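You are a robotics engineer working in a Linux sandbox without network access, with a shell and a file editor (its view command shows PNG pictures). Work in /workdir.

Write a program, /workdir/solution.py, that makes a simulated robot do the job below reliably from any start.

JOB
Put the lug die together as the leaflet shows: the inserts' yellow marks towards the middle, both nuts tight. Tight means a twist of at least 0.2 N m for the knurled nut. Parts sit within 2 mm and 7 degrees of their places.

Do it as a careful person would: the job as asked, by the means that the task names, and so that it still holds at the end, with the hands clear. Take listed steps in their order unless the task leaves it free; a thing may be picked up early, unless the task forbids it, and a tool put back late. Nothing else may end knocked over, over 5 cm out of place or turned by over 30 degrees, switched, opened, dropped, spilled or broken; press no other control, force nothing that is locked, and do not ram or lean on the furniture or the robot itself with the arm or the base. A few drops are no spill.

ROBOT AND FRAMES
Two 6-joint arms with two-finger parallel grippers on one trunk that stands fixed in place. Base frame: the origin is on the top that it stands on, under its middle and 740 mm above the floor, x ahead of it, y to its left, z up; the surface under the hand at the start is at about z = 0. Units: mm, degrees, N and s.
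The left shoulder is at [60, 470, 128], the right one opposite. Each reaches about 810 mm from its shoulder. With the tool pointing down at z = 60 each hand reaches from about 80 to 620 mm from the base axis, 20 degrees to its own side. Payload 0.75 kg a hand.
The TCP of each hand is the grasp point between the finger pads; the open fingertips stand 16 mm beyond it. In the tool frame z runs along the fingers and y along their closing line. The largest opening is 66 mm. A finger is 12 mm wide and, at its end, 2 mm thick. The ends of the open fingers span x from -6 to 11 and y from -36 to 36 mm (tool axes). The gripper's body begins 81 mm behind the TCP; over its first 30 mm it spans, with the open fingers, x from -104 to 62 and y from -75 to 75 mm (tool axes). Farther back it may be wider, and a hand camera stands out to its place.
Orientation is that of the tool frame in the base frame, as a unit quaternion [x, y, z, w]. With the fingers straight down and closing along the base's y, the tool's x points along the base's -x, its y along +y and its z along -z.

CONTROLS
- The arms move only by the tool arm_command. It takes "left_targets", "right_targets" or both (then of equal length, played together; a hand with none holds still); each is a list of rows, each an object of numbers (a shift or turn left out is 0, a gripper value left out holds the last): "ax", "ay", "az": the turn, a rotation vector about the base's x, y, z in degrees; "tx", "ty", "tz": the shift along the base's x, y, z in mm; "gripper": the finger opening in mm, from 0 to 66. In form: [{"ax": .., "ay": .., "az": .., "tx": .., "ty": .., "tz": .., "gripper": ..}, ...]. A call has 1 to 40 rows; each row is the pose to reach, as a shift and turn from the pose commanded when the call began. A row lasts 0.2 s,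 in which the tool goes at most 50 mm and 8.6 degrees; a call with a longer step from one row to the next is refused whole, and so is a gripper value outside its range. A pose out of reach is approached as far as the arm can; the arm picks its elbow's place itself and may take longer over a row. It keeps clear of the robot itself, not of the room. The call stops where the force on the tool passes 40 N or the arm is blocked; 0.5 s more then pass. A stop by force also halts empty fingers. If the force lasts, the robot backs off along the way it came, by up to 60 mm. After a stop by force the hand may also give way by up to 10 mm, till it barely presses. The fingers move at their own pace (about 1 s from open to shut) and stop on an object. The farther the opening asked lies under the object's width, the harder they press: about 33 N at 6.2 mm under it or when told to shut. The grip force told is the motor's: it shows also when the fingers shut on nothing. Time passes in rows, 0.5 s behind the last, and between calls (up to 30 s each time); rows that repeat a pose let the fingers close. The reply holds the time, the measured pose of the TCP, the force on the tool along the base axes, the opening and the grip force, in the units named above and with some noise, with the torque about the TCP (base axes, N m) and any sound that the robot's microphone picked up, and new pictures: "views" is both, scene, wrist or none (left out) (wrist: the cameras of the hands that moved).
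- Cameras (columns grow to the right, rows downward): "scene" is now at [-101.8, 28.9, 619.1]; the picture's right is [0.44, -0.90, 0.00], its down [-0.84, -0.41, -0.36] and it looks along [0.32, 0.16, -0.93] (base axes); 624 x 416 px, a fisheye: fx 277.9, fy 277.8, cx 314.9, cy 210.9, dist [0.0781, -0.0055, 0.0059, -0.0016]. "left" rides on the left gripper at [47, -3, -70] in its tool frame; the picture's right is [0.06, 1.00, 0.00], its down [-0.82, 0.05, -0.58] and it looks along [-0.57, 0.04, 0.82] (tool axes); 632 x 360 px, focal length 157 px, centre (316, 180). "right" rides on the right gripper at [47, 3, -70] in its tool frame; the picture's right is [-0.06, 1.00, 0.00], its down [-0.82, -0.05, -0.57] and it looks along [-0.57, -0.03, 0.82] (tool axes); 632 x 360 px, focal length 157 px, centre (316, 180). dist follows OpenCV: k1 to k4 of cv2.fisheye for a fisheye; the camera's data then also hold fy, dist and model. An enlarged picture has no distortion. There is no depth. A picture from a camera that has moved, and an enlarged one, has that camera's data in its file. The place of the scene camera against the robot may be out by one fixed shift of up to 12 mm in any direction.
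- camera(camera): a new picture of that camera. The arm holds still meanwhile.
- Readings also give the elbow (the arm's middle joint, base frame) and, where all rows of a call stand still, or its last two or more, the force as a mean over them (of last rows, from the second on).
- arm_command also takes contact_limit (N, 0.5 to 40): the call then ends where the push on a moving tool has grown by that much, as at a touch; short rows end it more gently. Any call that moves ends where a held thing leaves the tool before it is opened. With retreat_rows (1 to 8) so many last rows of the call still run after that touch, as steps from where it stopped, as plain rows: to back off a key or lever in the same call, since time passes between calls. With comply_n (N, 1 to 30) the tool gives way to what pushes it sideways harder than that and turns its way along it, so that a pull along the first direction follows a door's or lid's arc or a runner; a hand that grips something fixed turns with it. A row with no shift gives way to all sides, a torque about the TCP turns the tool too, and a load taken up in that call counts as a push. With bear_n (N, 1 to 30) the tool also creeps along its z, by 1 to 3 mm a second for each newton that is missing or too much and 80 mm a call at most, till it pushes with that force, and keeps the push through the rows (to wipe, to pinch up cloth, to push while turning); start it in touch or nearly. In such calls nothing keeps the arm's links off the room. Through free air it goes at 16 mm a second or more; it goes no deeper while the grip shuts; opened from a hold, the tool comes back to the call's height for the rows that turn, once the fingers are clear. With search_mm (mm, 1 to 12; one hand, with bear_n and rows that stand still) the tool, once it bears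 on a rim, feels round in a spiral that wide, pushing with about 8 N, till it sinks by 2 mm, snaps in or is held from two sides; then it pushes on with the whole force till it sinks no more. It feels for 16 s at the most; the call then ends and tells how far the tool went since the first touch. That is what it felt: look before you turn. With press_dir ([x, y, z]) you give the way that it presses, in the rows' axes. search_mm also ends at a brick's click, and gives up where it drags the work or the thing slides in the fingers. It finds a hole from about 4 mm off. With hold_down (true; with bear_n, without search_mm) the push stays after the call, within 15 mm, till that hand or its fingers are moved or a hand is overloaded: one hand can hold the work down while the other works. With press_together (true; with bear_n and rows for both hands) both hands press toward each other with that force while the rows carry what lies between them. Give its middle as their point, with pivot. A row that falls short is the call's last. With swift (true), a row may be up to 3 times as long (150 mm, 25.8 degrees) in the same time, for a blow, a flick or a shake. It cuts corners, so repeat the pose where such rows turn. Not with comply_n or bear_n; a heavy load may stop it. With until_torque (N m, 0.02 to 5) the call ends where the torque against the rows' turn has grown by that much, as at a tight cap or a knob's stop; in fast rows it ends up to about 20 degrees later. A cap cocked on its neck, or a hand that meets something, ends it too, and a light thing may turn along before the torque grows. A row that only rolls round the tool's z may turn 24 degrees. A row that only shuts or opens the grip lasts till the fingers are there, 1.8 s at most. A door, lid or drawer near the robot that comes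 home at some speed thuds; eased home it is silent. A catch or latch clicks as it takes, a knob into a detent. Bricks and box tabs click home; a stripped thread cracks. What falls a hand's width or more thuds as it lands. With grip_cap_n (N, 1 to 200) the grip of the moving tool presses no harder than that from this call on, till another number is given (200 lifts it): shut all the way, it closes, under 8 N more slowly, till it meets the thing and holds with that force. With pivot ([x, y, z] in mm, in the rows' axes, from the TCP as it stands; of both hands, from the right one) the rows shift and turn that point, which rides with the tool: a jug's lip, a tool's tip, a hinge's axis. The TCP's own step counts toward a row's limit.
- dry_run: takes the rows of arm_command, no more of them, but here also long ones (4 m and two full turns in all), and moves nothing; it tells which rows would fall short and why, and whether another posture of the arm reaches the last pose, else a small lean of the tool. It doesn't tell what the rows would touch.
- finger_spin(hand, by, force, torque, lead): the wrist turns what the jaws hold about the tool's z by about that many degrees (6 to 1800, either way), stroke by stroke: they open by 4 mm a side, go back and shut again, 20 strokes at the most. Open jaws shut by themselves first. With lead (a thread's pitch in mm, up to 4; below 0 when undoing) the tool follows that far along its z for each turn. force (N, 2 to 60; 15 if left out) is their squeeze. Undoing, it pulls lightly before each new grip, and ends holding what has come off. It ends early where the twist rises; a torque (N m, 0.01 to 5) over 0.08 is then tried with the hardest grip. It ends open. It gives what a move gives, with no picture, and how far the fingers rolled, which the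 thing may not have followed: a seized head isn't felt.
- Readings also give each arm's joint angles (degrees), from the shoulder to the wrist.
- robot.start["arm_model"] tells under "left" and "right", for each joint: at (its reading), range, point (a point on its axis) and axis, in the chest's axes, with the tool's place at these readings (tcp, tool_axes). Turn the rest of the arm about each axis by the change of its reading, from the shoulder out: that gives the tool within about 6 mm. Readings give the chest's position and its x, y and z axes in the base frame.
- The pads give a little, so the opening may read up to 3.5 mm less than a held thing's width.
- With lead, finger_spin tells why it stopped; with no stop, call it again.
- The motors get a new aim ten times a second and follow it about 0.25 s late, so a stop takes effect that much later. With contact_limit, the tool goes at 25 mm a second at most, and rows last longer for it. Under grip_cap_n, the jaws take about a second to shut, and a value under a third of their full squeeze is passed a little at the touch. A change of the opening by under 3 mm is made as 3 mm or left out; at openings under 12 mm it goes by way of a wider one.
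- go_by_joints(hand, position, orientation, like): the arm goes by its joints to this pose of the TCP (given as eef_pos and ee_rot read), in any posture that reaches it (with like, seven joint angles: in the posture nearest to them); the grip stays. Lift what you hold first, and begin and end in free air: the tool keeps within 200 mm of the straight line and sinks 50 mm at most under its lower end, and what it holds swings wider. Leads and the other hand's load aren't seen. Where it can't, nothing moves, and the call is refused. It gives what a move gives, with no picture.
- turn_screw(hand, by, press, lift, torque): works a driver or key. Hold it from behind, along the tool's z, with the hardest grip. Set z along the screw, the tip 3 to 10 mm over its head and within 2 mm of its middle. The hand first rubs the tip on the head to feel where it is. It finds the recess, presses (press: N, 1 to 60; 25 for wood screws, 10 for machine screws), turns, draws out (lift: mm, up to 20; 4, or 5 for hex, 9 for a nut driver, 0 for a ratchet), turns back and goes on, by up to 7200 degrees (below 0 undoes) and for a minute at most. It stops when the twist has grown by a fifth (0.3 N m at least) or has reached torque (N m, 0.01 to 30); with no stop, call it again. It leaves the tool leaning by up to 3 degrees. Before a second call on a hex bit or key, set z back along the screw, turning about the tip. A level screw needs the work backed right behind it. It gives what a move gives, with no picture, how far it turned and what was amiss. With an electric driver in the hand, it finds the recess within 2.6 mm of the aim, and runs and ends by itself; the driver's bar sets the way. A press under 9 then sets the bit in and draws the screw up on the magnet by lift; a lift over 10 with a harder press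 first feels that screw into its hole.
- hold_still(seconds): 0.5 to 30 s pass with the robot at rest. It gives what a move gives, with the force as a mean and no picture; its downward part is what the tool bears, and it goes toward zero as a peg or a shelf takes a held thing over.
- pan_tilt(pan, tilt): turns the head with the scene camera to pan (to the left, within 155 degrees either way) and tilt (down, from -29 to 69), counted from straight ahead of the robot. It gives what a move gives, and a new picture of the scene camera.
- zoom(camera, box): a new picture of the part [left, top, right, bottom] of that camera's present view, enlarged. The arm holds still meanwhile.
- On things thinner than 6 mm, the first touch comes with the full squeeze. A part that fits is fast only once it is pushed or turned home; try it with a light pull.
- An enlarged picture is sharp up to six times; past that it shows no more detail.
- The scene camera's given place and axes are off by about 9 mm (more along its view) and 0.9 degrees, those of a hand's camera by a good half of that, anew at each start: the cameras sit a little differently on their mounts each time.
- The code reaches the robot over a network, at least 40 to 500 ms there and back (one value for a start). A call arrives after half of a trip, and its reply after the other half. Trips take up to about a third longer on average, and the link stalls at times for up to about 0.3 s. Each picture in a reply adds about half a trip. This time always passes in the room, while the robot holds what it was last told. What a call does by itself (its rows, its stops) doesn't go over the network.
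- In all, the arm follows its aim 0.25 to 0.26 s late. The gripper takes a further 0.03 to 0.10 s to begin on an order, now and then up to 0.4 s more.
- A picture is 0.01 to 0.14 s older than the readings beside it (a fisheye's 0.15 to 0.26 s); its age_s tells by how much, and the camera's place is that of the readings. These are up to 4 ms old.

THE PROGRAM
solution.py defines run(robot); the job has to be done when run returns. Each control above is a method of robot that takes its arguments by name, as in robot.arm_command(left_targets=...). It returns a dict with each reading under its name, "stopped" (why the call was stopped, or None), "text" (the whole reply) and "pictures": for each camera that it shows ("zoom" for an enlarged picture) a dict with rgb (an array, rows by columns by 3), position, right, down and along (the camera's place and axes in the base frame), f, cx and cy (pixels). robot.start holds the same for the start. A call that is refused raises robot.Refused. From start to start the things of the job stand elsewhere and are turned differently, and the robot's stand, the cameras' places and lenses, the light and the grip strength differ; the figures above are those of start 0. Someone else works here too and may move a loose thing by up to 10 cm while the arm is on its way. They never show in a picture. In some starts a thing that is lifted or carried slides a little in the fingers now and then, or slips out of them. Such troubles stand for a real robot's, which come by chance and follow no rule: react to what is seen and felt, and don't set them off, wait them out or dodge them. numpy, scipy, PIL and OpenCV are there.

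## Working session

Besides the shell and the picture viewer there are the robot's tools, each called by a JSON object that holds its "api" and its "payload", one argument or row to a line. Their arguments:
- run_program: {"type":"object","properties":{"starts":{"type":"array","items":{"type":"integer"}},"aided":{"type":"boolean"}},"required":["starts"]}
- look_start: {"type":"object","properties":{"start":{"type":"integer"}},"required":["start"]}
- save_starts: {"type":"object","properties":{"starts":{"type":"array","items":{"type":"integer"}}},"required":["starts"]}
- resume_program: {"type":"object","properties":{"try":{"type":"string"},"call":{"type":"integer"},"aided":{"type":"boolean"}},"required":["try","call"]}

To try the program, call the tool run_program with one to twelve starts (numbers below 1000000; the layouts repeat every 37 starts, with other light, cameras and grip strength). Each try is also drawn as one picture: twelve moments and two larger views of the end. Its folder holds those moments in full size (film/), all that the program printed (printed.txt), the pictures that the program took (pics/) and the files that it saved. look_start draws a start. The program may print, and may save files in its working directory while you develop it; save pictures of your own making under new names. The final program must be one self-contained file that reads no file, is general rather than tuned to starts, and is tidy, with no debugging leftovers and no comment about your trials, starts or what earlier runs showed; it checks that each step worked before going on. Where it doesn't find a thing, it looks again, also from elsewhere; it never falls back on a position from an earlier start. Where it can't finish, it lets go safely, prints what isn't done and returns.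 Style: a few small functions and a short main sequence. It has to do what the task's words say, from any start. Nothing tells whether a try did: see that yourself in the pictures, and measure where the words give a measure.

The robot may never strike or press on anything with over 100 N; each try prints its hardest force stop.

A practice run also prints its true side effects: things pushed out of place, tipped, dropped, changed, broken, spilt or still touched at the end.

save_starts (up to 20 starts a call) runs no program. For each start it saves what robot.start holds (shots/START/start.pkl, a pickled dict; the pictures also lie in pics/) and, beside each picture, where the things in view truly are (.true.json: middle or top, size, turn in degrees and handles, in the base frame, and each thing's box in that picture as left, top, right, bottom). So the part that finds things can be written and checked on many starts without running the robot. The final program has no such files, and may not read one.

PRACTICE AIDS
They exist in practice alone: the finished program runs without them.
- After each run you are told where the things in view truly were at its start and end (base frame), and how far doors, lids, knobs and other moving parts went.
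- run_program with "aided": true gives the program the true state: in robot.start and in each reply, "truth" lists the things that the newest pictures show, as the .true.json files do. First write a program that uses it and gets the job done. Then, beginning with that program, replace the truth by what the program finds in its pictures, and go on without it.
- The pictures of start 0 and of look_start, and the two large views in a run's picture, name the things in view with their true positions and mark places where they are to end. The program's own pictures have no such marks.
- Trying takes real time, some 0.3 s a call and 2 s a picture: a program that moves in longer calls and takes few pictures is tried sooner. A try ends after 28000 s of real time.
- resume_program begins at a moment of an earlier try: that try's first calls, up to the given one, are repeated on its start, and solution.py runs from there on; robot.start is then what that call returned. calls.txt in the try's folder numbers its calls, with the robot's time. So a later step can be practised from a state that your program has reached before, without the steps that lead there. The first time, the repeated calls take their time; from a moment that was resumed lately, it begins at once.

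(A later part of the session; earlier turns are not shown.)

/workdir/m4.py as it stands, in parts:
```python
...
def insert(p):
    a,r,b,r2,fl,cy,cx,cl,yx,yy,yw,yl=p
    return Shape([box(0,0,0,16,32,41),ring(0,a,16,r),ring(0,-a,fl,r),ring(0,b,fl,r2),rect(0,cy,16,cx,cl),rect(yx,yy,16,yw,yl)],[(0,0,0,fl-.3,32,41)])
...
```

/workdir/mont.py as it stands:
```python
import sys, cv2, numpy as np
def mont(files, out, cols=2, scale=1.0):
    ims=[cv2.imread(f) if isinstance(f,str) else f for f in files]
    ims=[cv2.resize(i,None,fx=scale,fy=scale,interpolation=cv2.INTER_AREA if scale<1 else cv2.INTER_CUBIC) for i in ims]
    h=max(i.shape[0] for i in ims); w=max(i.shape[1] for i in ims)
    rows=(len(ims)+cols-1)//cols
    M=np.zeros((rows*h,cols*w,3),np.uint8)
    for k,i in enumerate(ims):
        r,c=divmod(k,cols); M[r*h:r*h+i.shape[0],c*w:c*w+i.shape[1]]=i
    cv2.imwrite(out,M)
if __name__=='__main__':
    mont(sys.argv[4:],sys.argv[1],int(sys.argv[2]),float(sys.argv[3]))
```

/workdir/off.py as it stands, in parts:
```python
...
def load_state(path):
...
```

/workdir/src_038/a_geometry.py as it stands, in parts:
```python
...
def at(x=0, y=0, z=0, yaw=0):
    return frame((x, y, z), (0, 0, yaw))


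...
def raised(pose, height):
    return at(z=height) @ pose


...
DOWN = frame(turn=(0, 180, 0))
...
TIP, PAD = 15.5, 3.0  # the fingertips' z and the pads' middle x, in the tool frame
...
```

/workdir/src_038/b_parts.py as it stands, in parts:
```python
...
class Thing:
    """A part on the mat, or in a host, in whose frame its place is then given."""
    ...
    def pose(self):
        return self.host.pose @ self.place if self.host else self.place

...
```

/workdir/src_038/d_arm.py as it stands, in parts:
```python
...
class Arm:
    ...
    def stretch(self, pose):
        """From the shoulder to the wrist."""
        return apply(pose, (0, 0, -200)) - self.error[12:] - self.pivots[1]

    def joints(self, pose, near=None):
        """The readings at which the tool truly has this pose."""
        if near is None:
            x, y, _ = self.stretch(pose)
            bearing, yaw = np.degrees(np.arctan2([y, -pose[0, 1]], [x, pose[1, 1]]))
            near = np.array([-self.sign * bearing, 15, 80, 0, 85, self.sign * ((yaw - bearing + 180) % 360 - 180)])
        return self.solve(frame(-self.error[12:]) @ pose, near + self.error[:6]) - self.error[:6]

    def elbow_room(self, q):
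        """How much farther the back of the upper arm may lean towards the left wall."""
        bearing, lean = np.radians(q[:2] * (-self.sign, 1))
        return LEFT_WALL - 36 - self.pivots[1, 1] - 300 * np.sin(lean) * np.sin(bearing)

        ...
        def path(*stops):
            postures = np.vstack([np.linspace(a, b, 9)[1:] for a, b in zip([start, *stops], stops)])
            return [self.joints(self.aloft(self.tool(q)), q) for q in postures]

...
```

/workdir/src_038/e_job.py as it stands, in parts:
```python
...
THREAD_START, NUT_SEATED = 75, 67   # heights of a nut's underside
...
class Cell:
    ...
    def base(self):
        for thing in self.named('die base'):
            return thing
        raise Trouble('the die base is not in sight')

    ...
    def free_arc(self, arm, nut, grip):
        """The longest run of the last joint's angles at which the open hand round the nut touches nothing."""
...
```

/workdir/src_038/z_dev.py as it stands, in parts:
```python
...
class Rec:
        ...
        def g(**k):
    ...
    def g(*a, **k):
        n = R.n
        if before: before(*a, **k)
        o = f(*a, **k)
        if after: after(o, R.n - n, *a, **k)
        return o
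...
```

View /tmp/m.png

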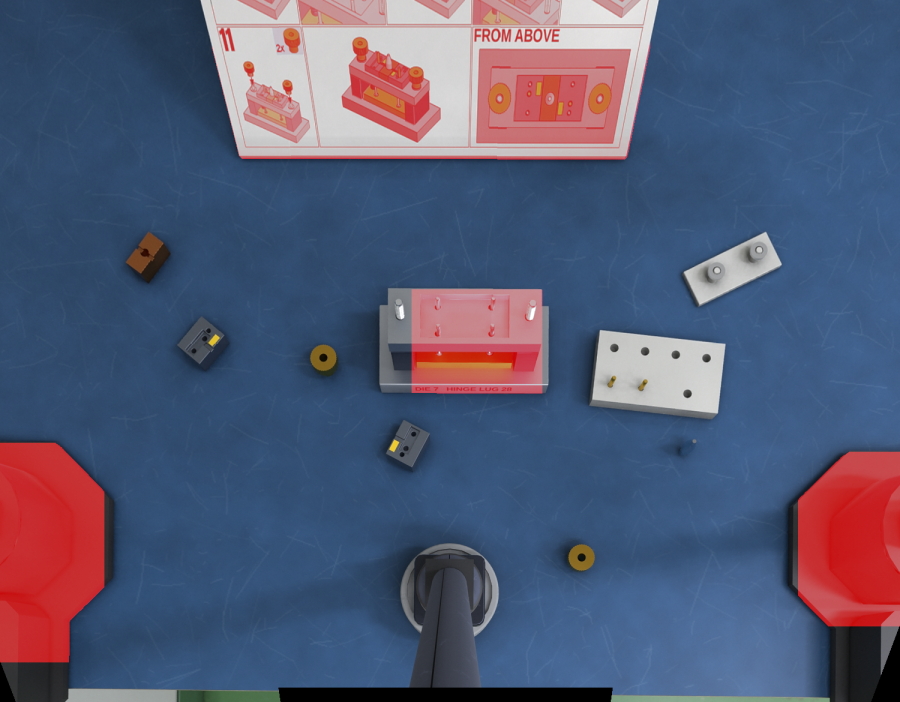

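```bash
cd /workdir; ls runs/039_start20/film runs/039_start20/pics | head -30 | tr '\n' ' '; cat > /tmp/t9.py <<'EOF'
import sys; sys.path.insert(0,'/workdir')
from off import *
cell,seats,k,n=load_state('runs/039_start20/state16.pkl'); arm=cell.arms[0]
for s in seats[-2:]:
    over=at(*s.place[:2, 3], NUT_SEATED + 13.5) @ DOWN @ at(z=-TIP); g=cell.base.pose@over
    print(g[:3,3],[ (a.side,len(cell.free_arc(a,None or Thing('nut',at()),g)),norm(a.stretch(g)).round()) for a in cell.arms], arm.joints(g).round(), arm.elbow_room(arm.joints(g)), arm.elbow_room(arm.joints(raised(g,50))))
EOF
python3 /tmp/t9.py; grep -E "PICK|PUT " runs/039_start20/dev.txt | head -8 | cut -c1-150
```

```text
runs/039_start20/film: 00_0s.png 01_50s.png 02_106s.png 03_225s.png 04_353s.png 05_512s.png 06_704s.png 07_870s.png 08_1071s.png 09_1374s.png 10_1654s.png 11_1749s.png  runs/039_start20/pics: 000_left.json 000_left.png 000_right.json 000_right.png 000_scene.json 000_scene.png 009_scene.json 009_scene.png 010_zoom.json 010_zoom.png 011_zoom.json 011_zoom.png 012_zoom.json 012_zoom.png 013_zoom.json [122.18 299.89  96.  ] [('left', 0, np.float64(246.0)), ('right', 0, np.float64(795.0))] [ 72. -29. 144.  -1.  65. 154.] -72.48448176640193 -88.70720014994163
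[105.02 175.07  96.  ] [('left', 33, np.float64(342.0)), ('right', 0, np.float64(673.0))] [ 83.  -5. 123.  -1.  62. 164.] 38.78803415034561 19.730443934402622
[101] PICK left rail [ 477.15  269.19 -167.75] lean -30 q [  36.   18.  113.  -41.   35. -102.] st 384
[123] PUT rail [63.  0. 17.] turn 180
[161] PICK right rail [ 269.41 -149.65  -20.07] lean 0 q [ 58.  18. 107.  -5.  57.  78.] st 405
[201] PICK left rail [85.03  0.39 -0.09] lean 0 q [87. 30. 86. -1. 64. 87.] st 482
[227] PICK left rail [130.8  -21.77   1.19] lean 0 q [82. 34. 78. -1. 67. 83.] st 508
[245] PUT rail [-63.   0.  17.] turn 180
[286] PICK left ejector plate [328.23 376.49  49.63] lean 0 q [ 19.   1. 134.  -1.  45.  68.] st 292
[303] PUT ejector plate [ 0.  0. 17.] turn 180
```

View /workdir/runs/039_start20/film.png

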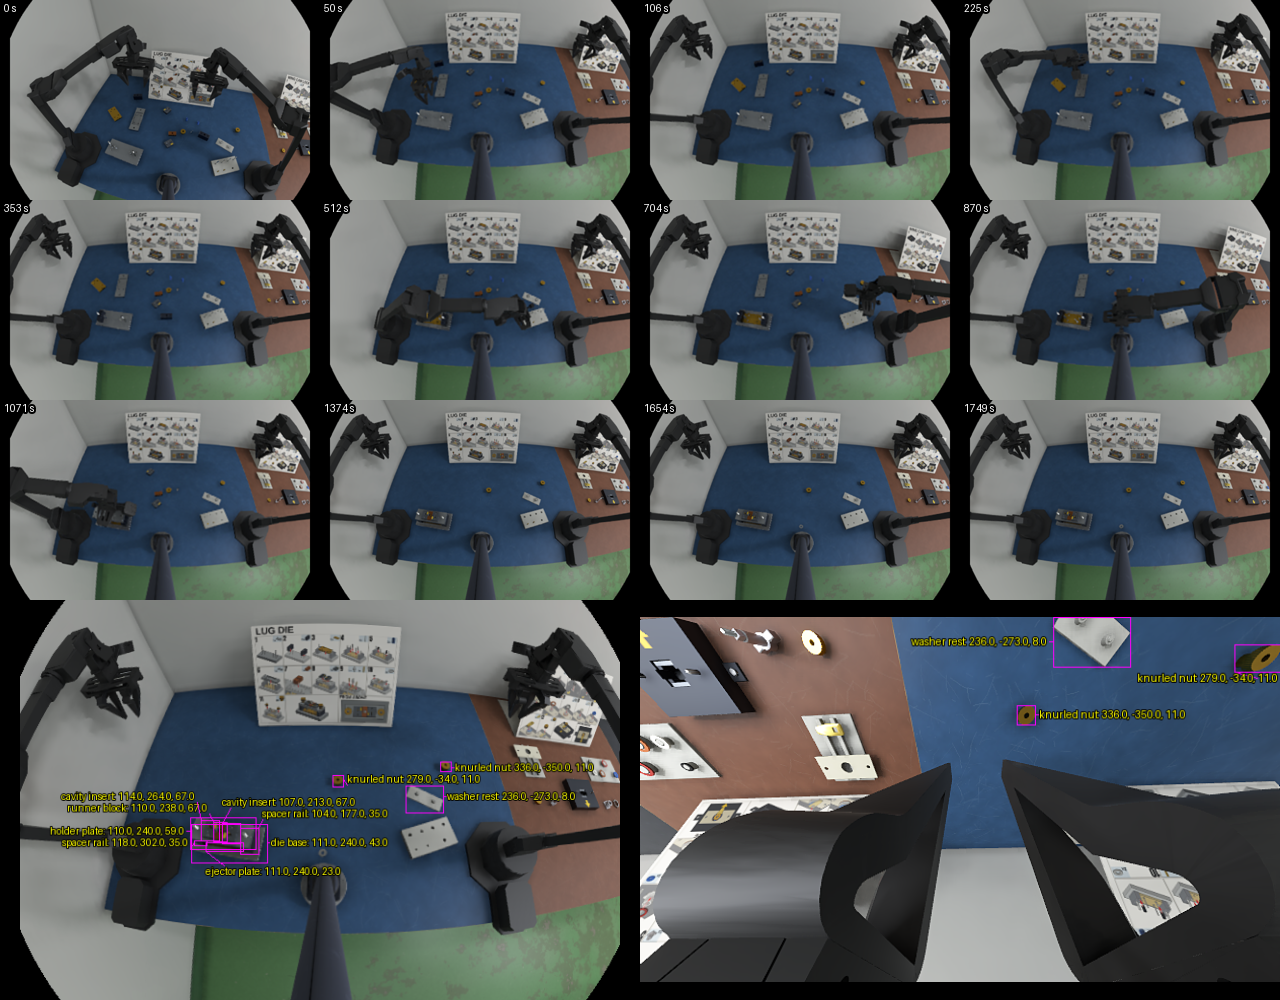

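```bash
cd /workdir; wc -l src/*.py; cat mk.sh; cat ed.py
```

```text
  190 src/a_geometry.py
  125 src/b_parts.py
  251 src/c_vision.py
  305 src/d_arm.py
  555 src/e_job.py
  135 src/z_dev.py
 1561 total
#!/bin/bash
# usage: mk.sh LAST [RESUME_STATE]
cd /workdir; cat src/[a-e]_*.py src/z_dev.py > solution.py
echo "LAST = ${1:-99}" >> solution.py; echo "RESUME = '${2:+/workdir/runs/$2}'" >> solution.py
python3 -c "import ast;ast.parse(open('solution.py').read())" && wc -l solution.py
def rep(path, old, new, count=1):
    s = open(path).read()
    assert s.count(old) >= 1, (path, old)
    assert count != 1 or s.count(old) == 1, ('many', path, old)
    open(path, 'w').write(s.replace(old, new))
def sub(path, start, end, new):
    s = open(path).read(); a = s.index(start); b = s.index(end, a + 1) if end else len(s)
    open(path, 'w').write(s[:a] + new + s[b:])
A, B, C, D, E, Z = ['/workdir/src/' + n + '.py' for n in ('a_geometry', 'b_parts', 'c_vision', 'd_arm', 'e_job', 'z_dev')]
```

```bash
cd /workdir; cat src/a_geometry.py src/b_parts.py
```

```text
"""Puts the lug die together in the leaflet's order.

The head camera maps the table, each arm is calibrated by looking at a large part, and every
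pick and placement is aimed by fitting edge models of the parts to the hand camera's pictures.
Units are mm and degrees; a pose is a 4 x 4 matrix, and a part's frame lies in its underside.
"""
from contextlib import suppress
from dataclasses import dataclass
from itertools import groupby, islice, product

import cv2
import numpy as np
from numpy.linalg import inv, norm
from scipy.optimize import least_squares
from scipy.spatial.transform import Rotation


class Trouble(Exception):
    """A step did not go as intended."""


# ---------------------------------------------------------------- poses

def frame(position=(0, 0, 0), turn=(0, 0, 0)):
    pose = np.eye(4)
    pose[:3, :3] = cv2.Rodrigues(np.radians(np.array(turn, float)))[0]
    pose[:3, 3] = position
    return pose


def at(x=0, y=0, z=0, yaw=0):
    return frame((x, y, z), (0, 0, yaw))


def twist(six):
    return frame(six[:3], six[3:])


def untwist(pose):
    return np.r_[pose[:3, 3], np.degrees(cv2.Rodrigues(pose[:3, :3].copy())[0].ravel())]


def apply(pose, points):
    return np.asarray(points, float) @ pose[:3, :3].T + pose[:3, 3]


def between(start, end):
    """Shift and turn from one pose to another, in the outer frame's axes."""
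    return np.r_[end[:3, 3] - start[:3, 3], untwist(end @ inv(start))[3:]]


def shifted(pose, six):
    out = frame(turn=six[3:]) @ pose
    out[:3, 3] = pose[:3, 3] + six[:3]
    return out


def raised(pose, height):
    return at(z=height) @ pose


def beyond(vector, zone):
    """What is left of the vector outside a zone round nought."""
    return vector * max(0, 1 - zone / (norm(vector) + 1e-9))


def level(pose, z=0):
    return at(pose[0, 3], pose[1, 3], z, np.degrees(np.arctan2(pose[1, 0], pose[0, 0])))


DOWN = frame(turn=(0, 180, 0))


# ---------------------------------------------------------------- shapes

def line(a, b, step=2.0):
    """Edge samples as rows of point and direction."""
    a, b = np.array(a, float), np.array(b, float)
    n = max(2, round(norm(b - a) / step))
    return np.c_[a + np.outer((np.arange(n) + .5) / n, b - a), np.tile((b - a) / norm(b - a), (n, 1))]


def ring(x, y, z, r):
    a = np.linspace(0, 2 * np.pi, int(16 + 2 * r), endpoint=False)
    return np.c_[x + r * np.cos(a), y + r * np.sin(a), z + 0 * a, -np.sin(a), np.cos(a), 0 * a]


def corners(z, length, width, x=0, y=0):
    return [(x + i * length / 2, y + j * width / 2, z) for i, j in ((1, 1), (-1, 1), (-1, -1), (1, -1))]


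def loop(points, step=2.0):
    return np.vstack([line(points[i - 1], point, step) for i, point in enumerate(points)])


def cuboid(length, width, height):
    low, high = corners(0, length, width), corners(height, length, width)
    return np.vstack([loop(low, 4), loop(high), *map(line, low, high)])


def block(x0, x1, y0, y1, z0, z1):
    """A convex solid: planes whose rows times (x, y, z, 1) are all negative inside."""
    return np.c_[np.r_[np.eye(3), -np.eye(3)], [-x1, -y1, -z1, x0, y0, z0]]


def slab(length, width, height):
    return block(-length / 2, length / 2, -width / 2, width / 2, 0, height)


class Shape:
    """Edges, convex solids, and upright rods given as (x, y, z0, z1, r0, r1)."""

    def __init__(self, edges=(), solids=(), rods=()):
        self.edges = np.vstack([np.zeros((0, 6)), *edges])
        self.solids, self.rods = list(solids), list(rods)

    def __add__(self, other):
        return Shape([self.edges, other.edges], self.solids + other.solids, self.rods + other.rods)

    def moved(self, pose):
        edges = np.c_[apply(pose, self.edges[:, :3]), self.edges[:, 3:] @ pose[:3, :3].T]
        rods = [(*apply(pose, (x, y, z0)), apply(pose, (x, y, z1))[2], r0, r1)
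                for x, y, z0, z1, r0, r1 in self.rods]
        return Shape([edges], [planes @ inv(pose) for planes in self.solids], rods)

    def points(self):
        """Points all over the edges and rods."""
        rings = [ring(x, y, z0 + t * (z1 - z0), r0 + t * (r1 - r0))[::2] for x, y, z0, z1, r0, r1 in self.rods
                 for t in np.linspace(0, 1, int((z1 - z0) / 8) + 2)]
        return np.vstack([self.edges, *rings])[:, :3]

    def outline(self, eye):
        """The edges, and the rods' flanks as seen from the eye."""
        out = [self.edges]
        for x, y, z0, z1, r0, r1 in self.rods:
            cos = (r0 + (r1 - r0) * (eye[2] - z0) / (z1 - z0)) / (np.hypot(eye[0] - x, eye[1] - y) + 1e-6)
            for side in (1, -1) if abs(cos) < .97 else ():
                a = np.arctan2(eye[1] - y, eye[0] - x) + side * np.arccos(cos)
                out.append(line((x + r0 * np.cos(a), y + r0 * np.sin(a), z0),
                                (x + r1 * np.cos(a), y + r1 * np.sin(a), z1), 1.5))
        return np.vstack(out)

    def hides(self, points, eye, slack=.2):
        rays = eye - points + 1e-7
        hidden = np.zeros(len(points), bool)
        for planes in self.solids:
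            rate = rays @ planes[:, :3].T
            t = -(points @ planes[:, :3].T + planes[:, 3] + slack) / rate
            hidden |= np.where(rate < 0, t, 0).max(1) < np.where(rate > 0, t, 1).min(1)
        for x, y, z0, z1, r0, r1 in self.rods:
            a, b = (z0 + slack - points[:, 2]) / rays[:, 2], (z1 - slack - points[:, 2]) / rays[:, 2]
            first, last = np.maximum(np.minimum(a, b), 0), np.minimum(np.maximum(a, b), 1)
            off = points[:, :2] - (x, y)
            t = np.clip(-(off * rays[:, :2]).sum(1) / (rays[:, :2] ** 2).sum(1), first, last)
            radius = r0 + (r1 - r0) * (points[:, 2] + t * rays[:, 2] - z0) / (z1 - z0) - slack
            hidden |= (first < last) & (norm(off + t[:, None] * rays[:, :2], axis=1) < radius)
        return hidden

    def distance(self, points):
        """About how near the points come to the solids; negative inside."""
        return min((points @ planes[:, :3].T + planes[:, 3]).max(1).min(initial=99) for planes in self.solids)


def plate(length, width, height, *edges, rods=()):
    return Shape([cuboid(length, width, height), *edges], [slab(length, width, height)], rods)


def turned(*steps, rings=()):
    """A round part from (z0, z1, r0, r1) sections and (z, r) rims."""
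    return Shape([ring(0, 0, z, r) for z, r in rings], rods=[(0, 0, *step) for step in steps])


TIP, PAD = 15.5, 3.0  # the fingertips' z and the pads' middle x, in the tool frame


def fingers(gap, margin=0.0):
    solids = []
    for s in (1, -1):
        planes = np.array([(0, -s, 0, gap / 2), (0, s, .43, -gap / 2 - 1.5 - .43 * TIP), (0, s, 0, -gap / 2 - 25),
                           (1, 0, .2, -8.5 - .2 * TIP), (-1, 0, .36, -2.5 - .36 * TIP), (0, 0, 1, -TIP), (0, 0, -1, -85)])
        solids.append(planes / norm(planes[:, :3], axis=1, keepdims=True) - (0, 0, 0, margin))
    return Shape(solids=solids)


PALM = Shape(solids=[block(-36, 34, -60, 60, -85, -48), block(-28, 28, -75, 75, -112, -80),
                     block(28, 62, -14, 14, -100, -66), block(-104, -28, -32, 32, -150, -103),
                     block(-36, 36, -36, 36, -240, -110)])
OPEN_HAND = PALM + fingers(66)


# ---------------------------------------------------------------- the parts

BOTH = (1, -1)
PIN_PLACES = [(26.5 * i, 13 * j) for i, j in product(BOTH, BOTH)]
BASE_TOP, POCKET = 17.0, 7.0
GREY, DARK, BRASS, BLUE = (.33, 1.1), (.2, .75), (1.3, 9), (-9, -.18)
ROUND, HALF_TURN, ONE_WAY = range(0, 360, 15), (0, 180), (0,)


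@dataclass
class Kind:
    shape: Shape
    turns: tuple          # turns about z that leave it the same
    face: tuple = None    # length, width and height of the face by which it is found on the mat
    tone: tuple = None    # that face's range of log red/blue, counted from the mat's
    count: int = 1
    width: float = 0      # between the fingers
    tips: float = 0       # height of the fingertips over its underside when held
    mass: float = 0       # kg

    def span(self, grasp):
        """The width between the fingers, which may also close along its length."""
        return self.width if abs(grasp[1, 1]) > .5 else self.face[0]

    def opening(self, grasp=DOWN):
        return min(66., max(13., self.span(grasp) + 10.))

    @property
    def large(self):
        return self.face[0] >= 100

    @property
    def hover(self):
        """How far the hand rises from a grip for the fingertips to be well over the part."""
        return self.shape.points()[:, 2].max() - self.tips + 24

    def grasps(self, crosswise):
        """The ways to hold it, as (lean about the closing line, tool pose in its frame)."""
        spins = HALF_TURN if self.turns is ONE_WAY else ONE_WAY
        if crosswise and self.turns is not ROUND and self.face[0] < 50:
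            spins = range(0, 360, 90)
        for lean, spin in product((0, 15, -15, 30, -30), spins):
            lift = 5.5 * abs(np.sin(np.radians(lean))) * (self.tips > 0)
            yield lean, at(z=self.tips + lift, yaw=spin) @ frame(turn=(0, lean, 0)) @ DOWN @ at(-PAD, 0, -TIP)


def base_shape():
    uprights = [(s * x, s * y, top, r, tip) for s in BOTH for x, y, top, r, tip in
                ((63, 0, 86, 3.95, 3.1), (40.5, 0, 51, 2.9, 2.2), (63, 18, 25.5, 2.4, 1.45))]
    return plate(180, 85, BASE_TOP, *[ring(x, y, top, tip) for x, y, top, _, tip in uprights],
                 rods=[(x, y, BASE_TOP, top - 1.2, r, r) for x, y, top, r, _ in uprights])


def holder_shape():
    edges = [cuboid(150, 54, 14), loop(corners(14, 86, 43)), *[ring(63 * s, 0, 14, 4.4) for s in BOTH],
             *[ring(x, y, POCKET, 2.7) for x, y in PIN_PLACES]]
    return Shape(edges, [slab(150, 54, POCKET), block(43, 75, -27, 27, 0, 14), block(-75, -43, -27, 27, 0, 14),
                         block(-75, 75, 21.5, 27, 0, 14), block(-75, 75, -27, -21.5, 0, 14)])


def insert_shape():
    edges = [cuboid(31.65, 40.65, 16), ring(0, 13, 16, 2.6), ring(0, -13, 13, 2.6), ring(0, 4.4, 13, 2.85),
             loop(corners(16, 12, 29.6, 0, -3.8)), loop(corners(16, 6.2, 12.4, 11.8, 9.3), 1)]
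    return Shape(edges, [slab(32, 41, 13), block(6, 16, -20.5, 20.5, 0, 16), block(-16, -6, -20.5, 20.5, 0, 16)])


KINDS = {
    'die base': Kind(base_shape(), HALF_TURN, (180, 85, BASE_TOP), GREY),
    'pin stand': Kind(plate(135, 75, 14, *[ring(-49.5 + 33 * i, 20, 14, 4.6) for i in range(4)],
                            *[ring(-49.5 + 33 * i, -20, 14, 2.9) for i in range(2)], ring(35, -20, 14, 4.5)),
                      ONE_WAY, (135, 75, 14), GREY),
    'holder plate': Kind(holder_shape(), HALF_TURN, (150, 54, 14), GREY, 1, 54, 2, .67),
    'ejector plate': Kind(plate(99.75, 49.75, 10, *[ring(40.5 * s, 0, 10, 3.3) for s in BOTH],
                                *[ring(x, y, 10, 4.4) for x, y in PIN_PLACES]),
                          HALF_TURN, (100, 50, 10), BRASS, 1, 50, 1.5, .4),
    'washer rest': Kind(plate(100, 40, 4.7, rods=[(25 * s, 0, 4.7, 14, 5, 5) for s in BOTH]),
                        HALF_TURN, (100, 40, 4), GREY),
    'insert': Kind(insert_shape(), ONE_WAY, (32, 41, 16), (.33, 9), 2, 41, 9, .15),
    'rail': Kind(plate(21.45, 55.45, 34, ring(0, 0, 34, 4.4), *[ring(0, 18 * s, 34, 2.9) for s in BOTH]),
                 HALF_TURN, (22, 56, 34), DARK, 2, 56, 16, .3),
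    'runner block': Kind(plate(19.75, 40.75, 16, ring(0, 0, 16, 4.4)), HALF_TURN, (20, 41, 16), BRASS, 1, 41, 9, .1),
    'nut': Kind(turned((0, 12, 8, 8), (12, 22, 13.6, 13.6), rings=[(22, 13.85), (22, 4.3), (12, 13.85)]),
                ROUND, (27, 27, 22), BRASS, 2, 27, 11),
    'spring': Kind(turned((1, 22, 6, 6), rings=[(22.5, 6.1), (22.5, 3.6), (1, 6.1)]),
                   ROUND, (12, 12, 20), BLUE, 2, 12, 14.5),
    'sprue cone': Kind(turned(rings=[(30.6, 2)]), ROUND, (4, 4, 30), (.3, 1.1), 1, 12, 11),
    'ejector pin': Kind(turned((.5, 7, 3.95, 3.95), (7, 50, 2, 2), rings=[(7, 3.95), (.5, 3.95), (51, 1.35)]),
                        ROUND, width=4, tips=24),
    'core pin': Kind(turned((1, 5, 2.3, 2.3), (18, 23, 2.3, 2.3), rings=[(24, 1.7), (.8, 2.3)]), ROUND, width=5, tips=15),
    'washer': Kind(turned((0, 2, 8.95, 8.95), rings=[(2, 8.95), (2, 4.5)]), ROUND, width=17.5, tips=-4),
}
STOCK = {
    'pin stand': [('ejector pin', at(-49.5 + 33 * i, 20, 6)) for i in range(4)]
    + [('core pin', at(-49.5 + 33 * i, -20, 5)) for i in range(2)],
    'washer rest': [('washer', at(25 * s, 0, 14)) for s in BOTH],
}
LEAFLET = Shape([line((.51 * z, -210, z), (.51 * z, 210, z), 8) for z in range(0, 266, 12)])
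LEAFLET_RIM = Shape([loop([(0, -210, 0), (0, 210, 0), (135, 210, 265), (135, -210, 265)], 4)])
POLE_FOOT = Shape([ring(6, 0, 4, 53.5)])
POLE = POLE_FOOT + Shape([ring(6, 0, 45, 50), *[ring(6 - .2 * z, 0, z, 28) for z in range(50, 400, 12)]])
ARM_FOOT = Shape([ring(0, 0, 0, 112), ring(0, 0, 20, 112), *[ring(0, 0, z, 80)[::3] for z in range(30, 190, 15)]])
KEEP_OUT = Shape([ring(0, 0, z, np.interp(z, (30, 150), (130, 80)))[::4] for z in range(0, 190, 15)])  # round an arm's foot
WALL = Shape([line((0, -600, z), (0, 600, z), 20) for z in range(60, 330, 20)])
LEFT_WALL, BEHIND_LEAFLET = 572, 195  # the bench stands in a corner
ROBOT = [POLE, *[ARM_FOOT.moved(at(60, 470 * s)) for s in BOTH]]


class Thing:
    """A part on the mat, or in a host, in whose frame its place is then given."""

    def __init__(self, name, place, host=None):
        self.name, self.kind, self.place, self.host = name, KINDS[name], place, host
        self.guests = [Thing(guest, pose, self) for guest, pose in STOCK.get(name, ())]

    @property
    def pose(self):
        return self.host.pose @ self.place if self.host else self.place

    @property
    def shape(self):
        """With its guests. The runner block can slide in its pocket, so it only blocks the sight."""
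        shapes = [(guest.name, guest.kind.shape.moved(guest.place)) for guest in self.guests]
        return sum((Shape(solids=shape.solids) if name == 'runner block' else shape for name, shape in shapes), self.kind.shape)
```

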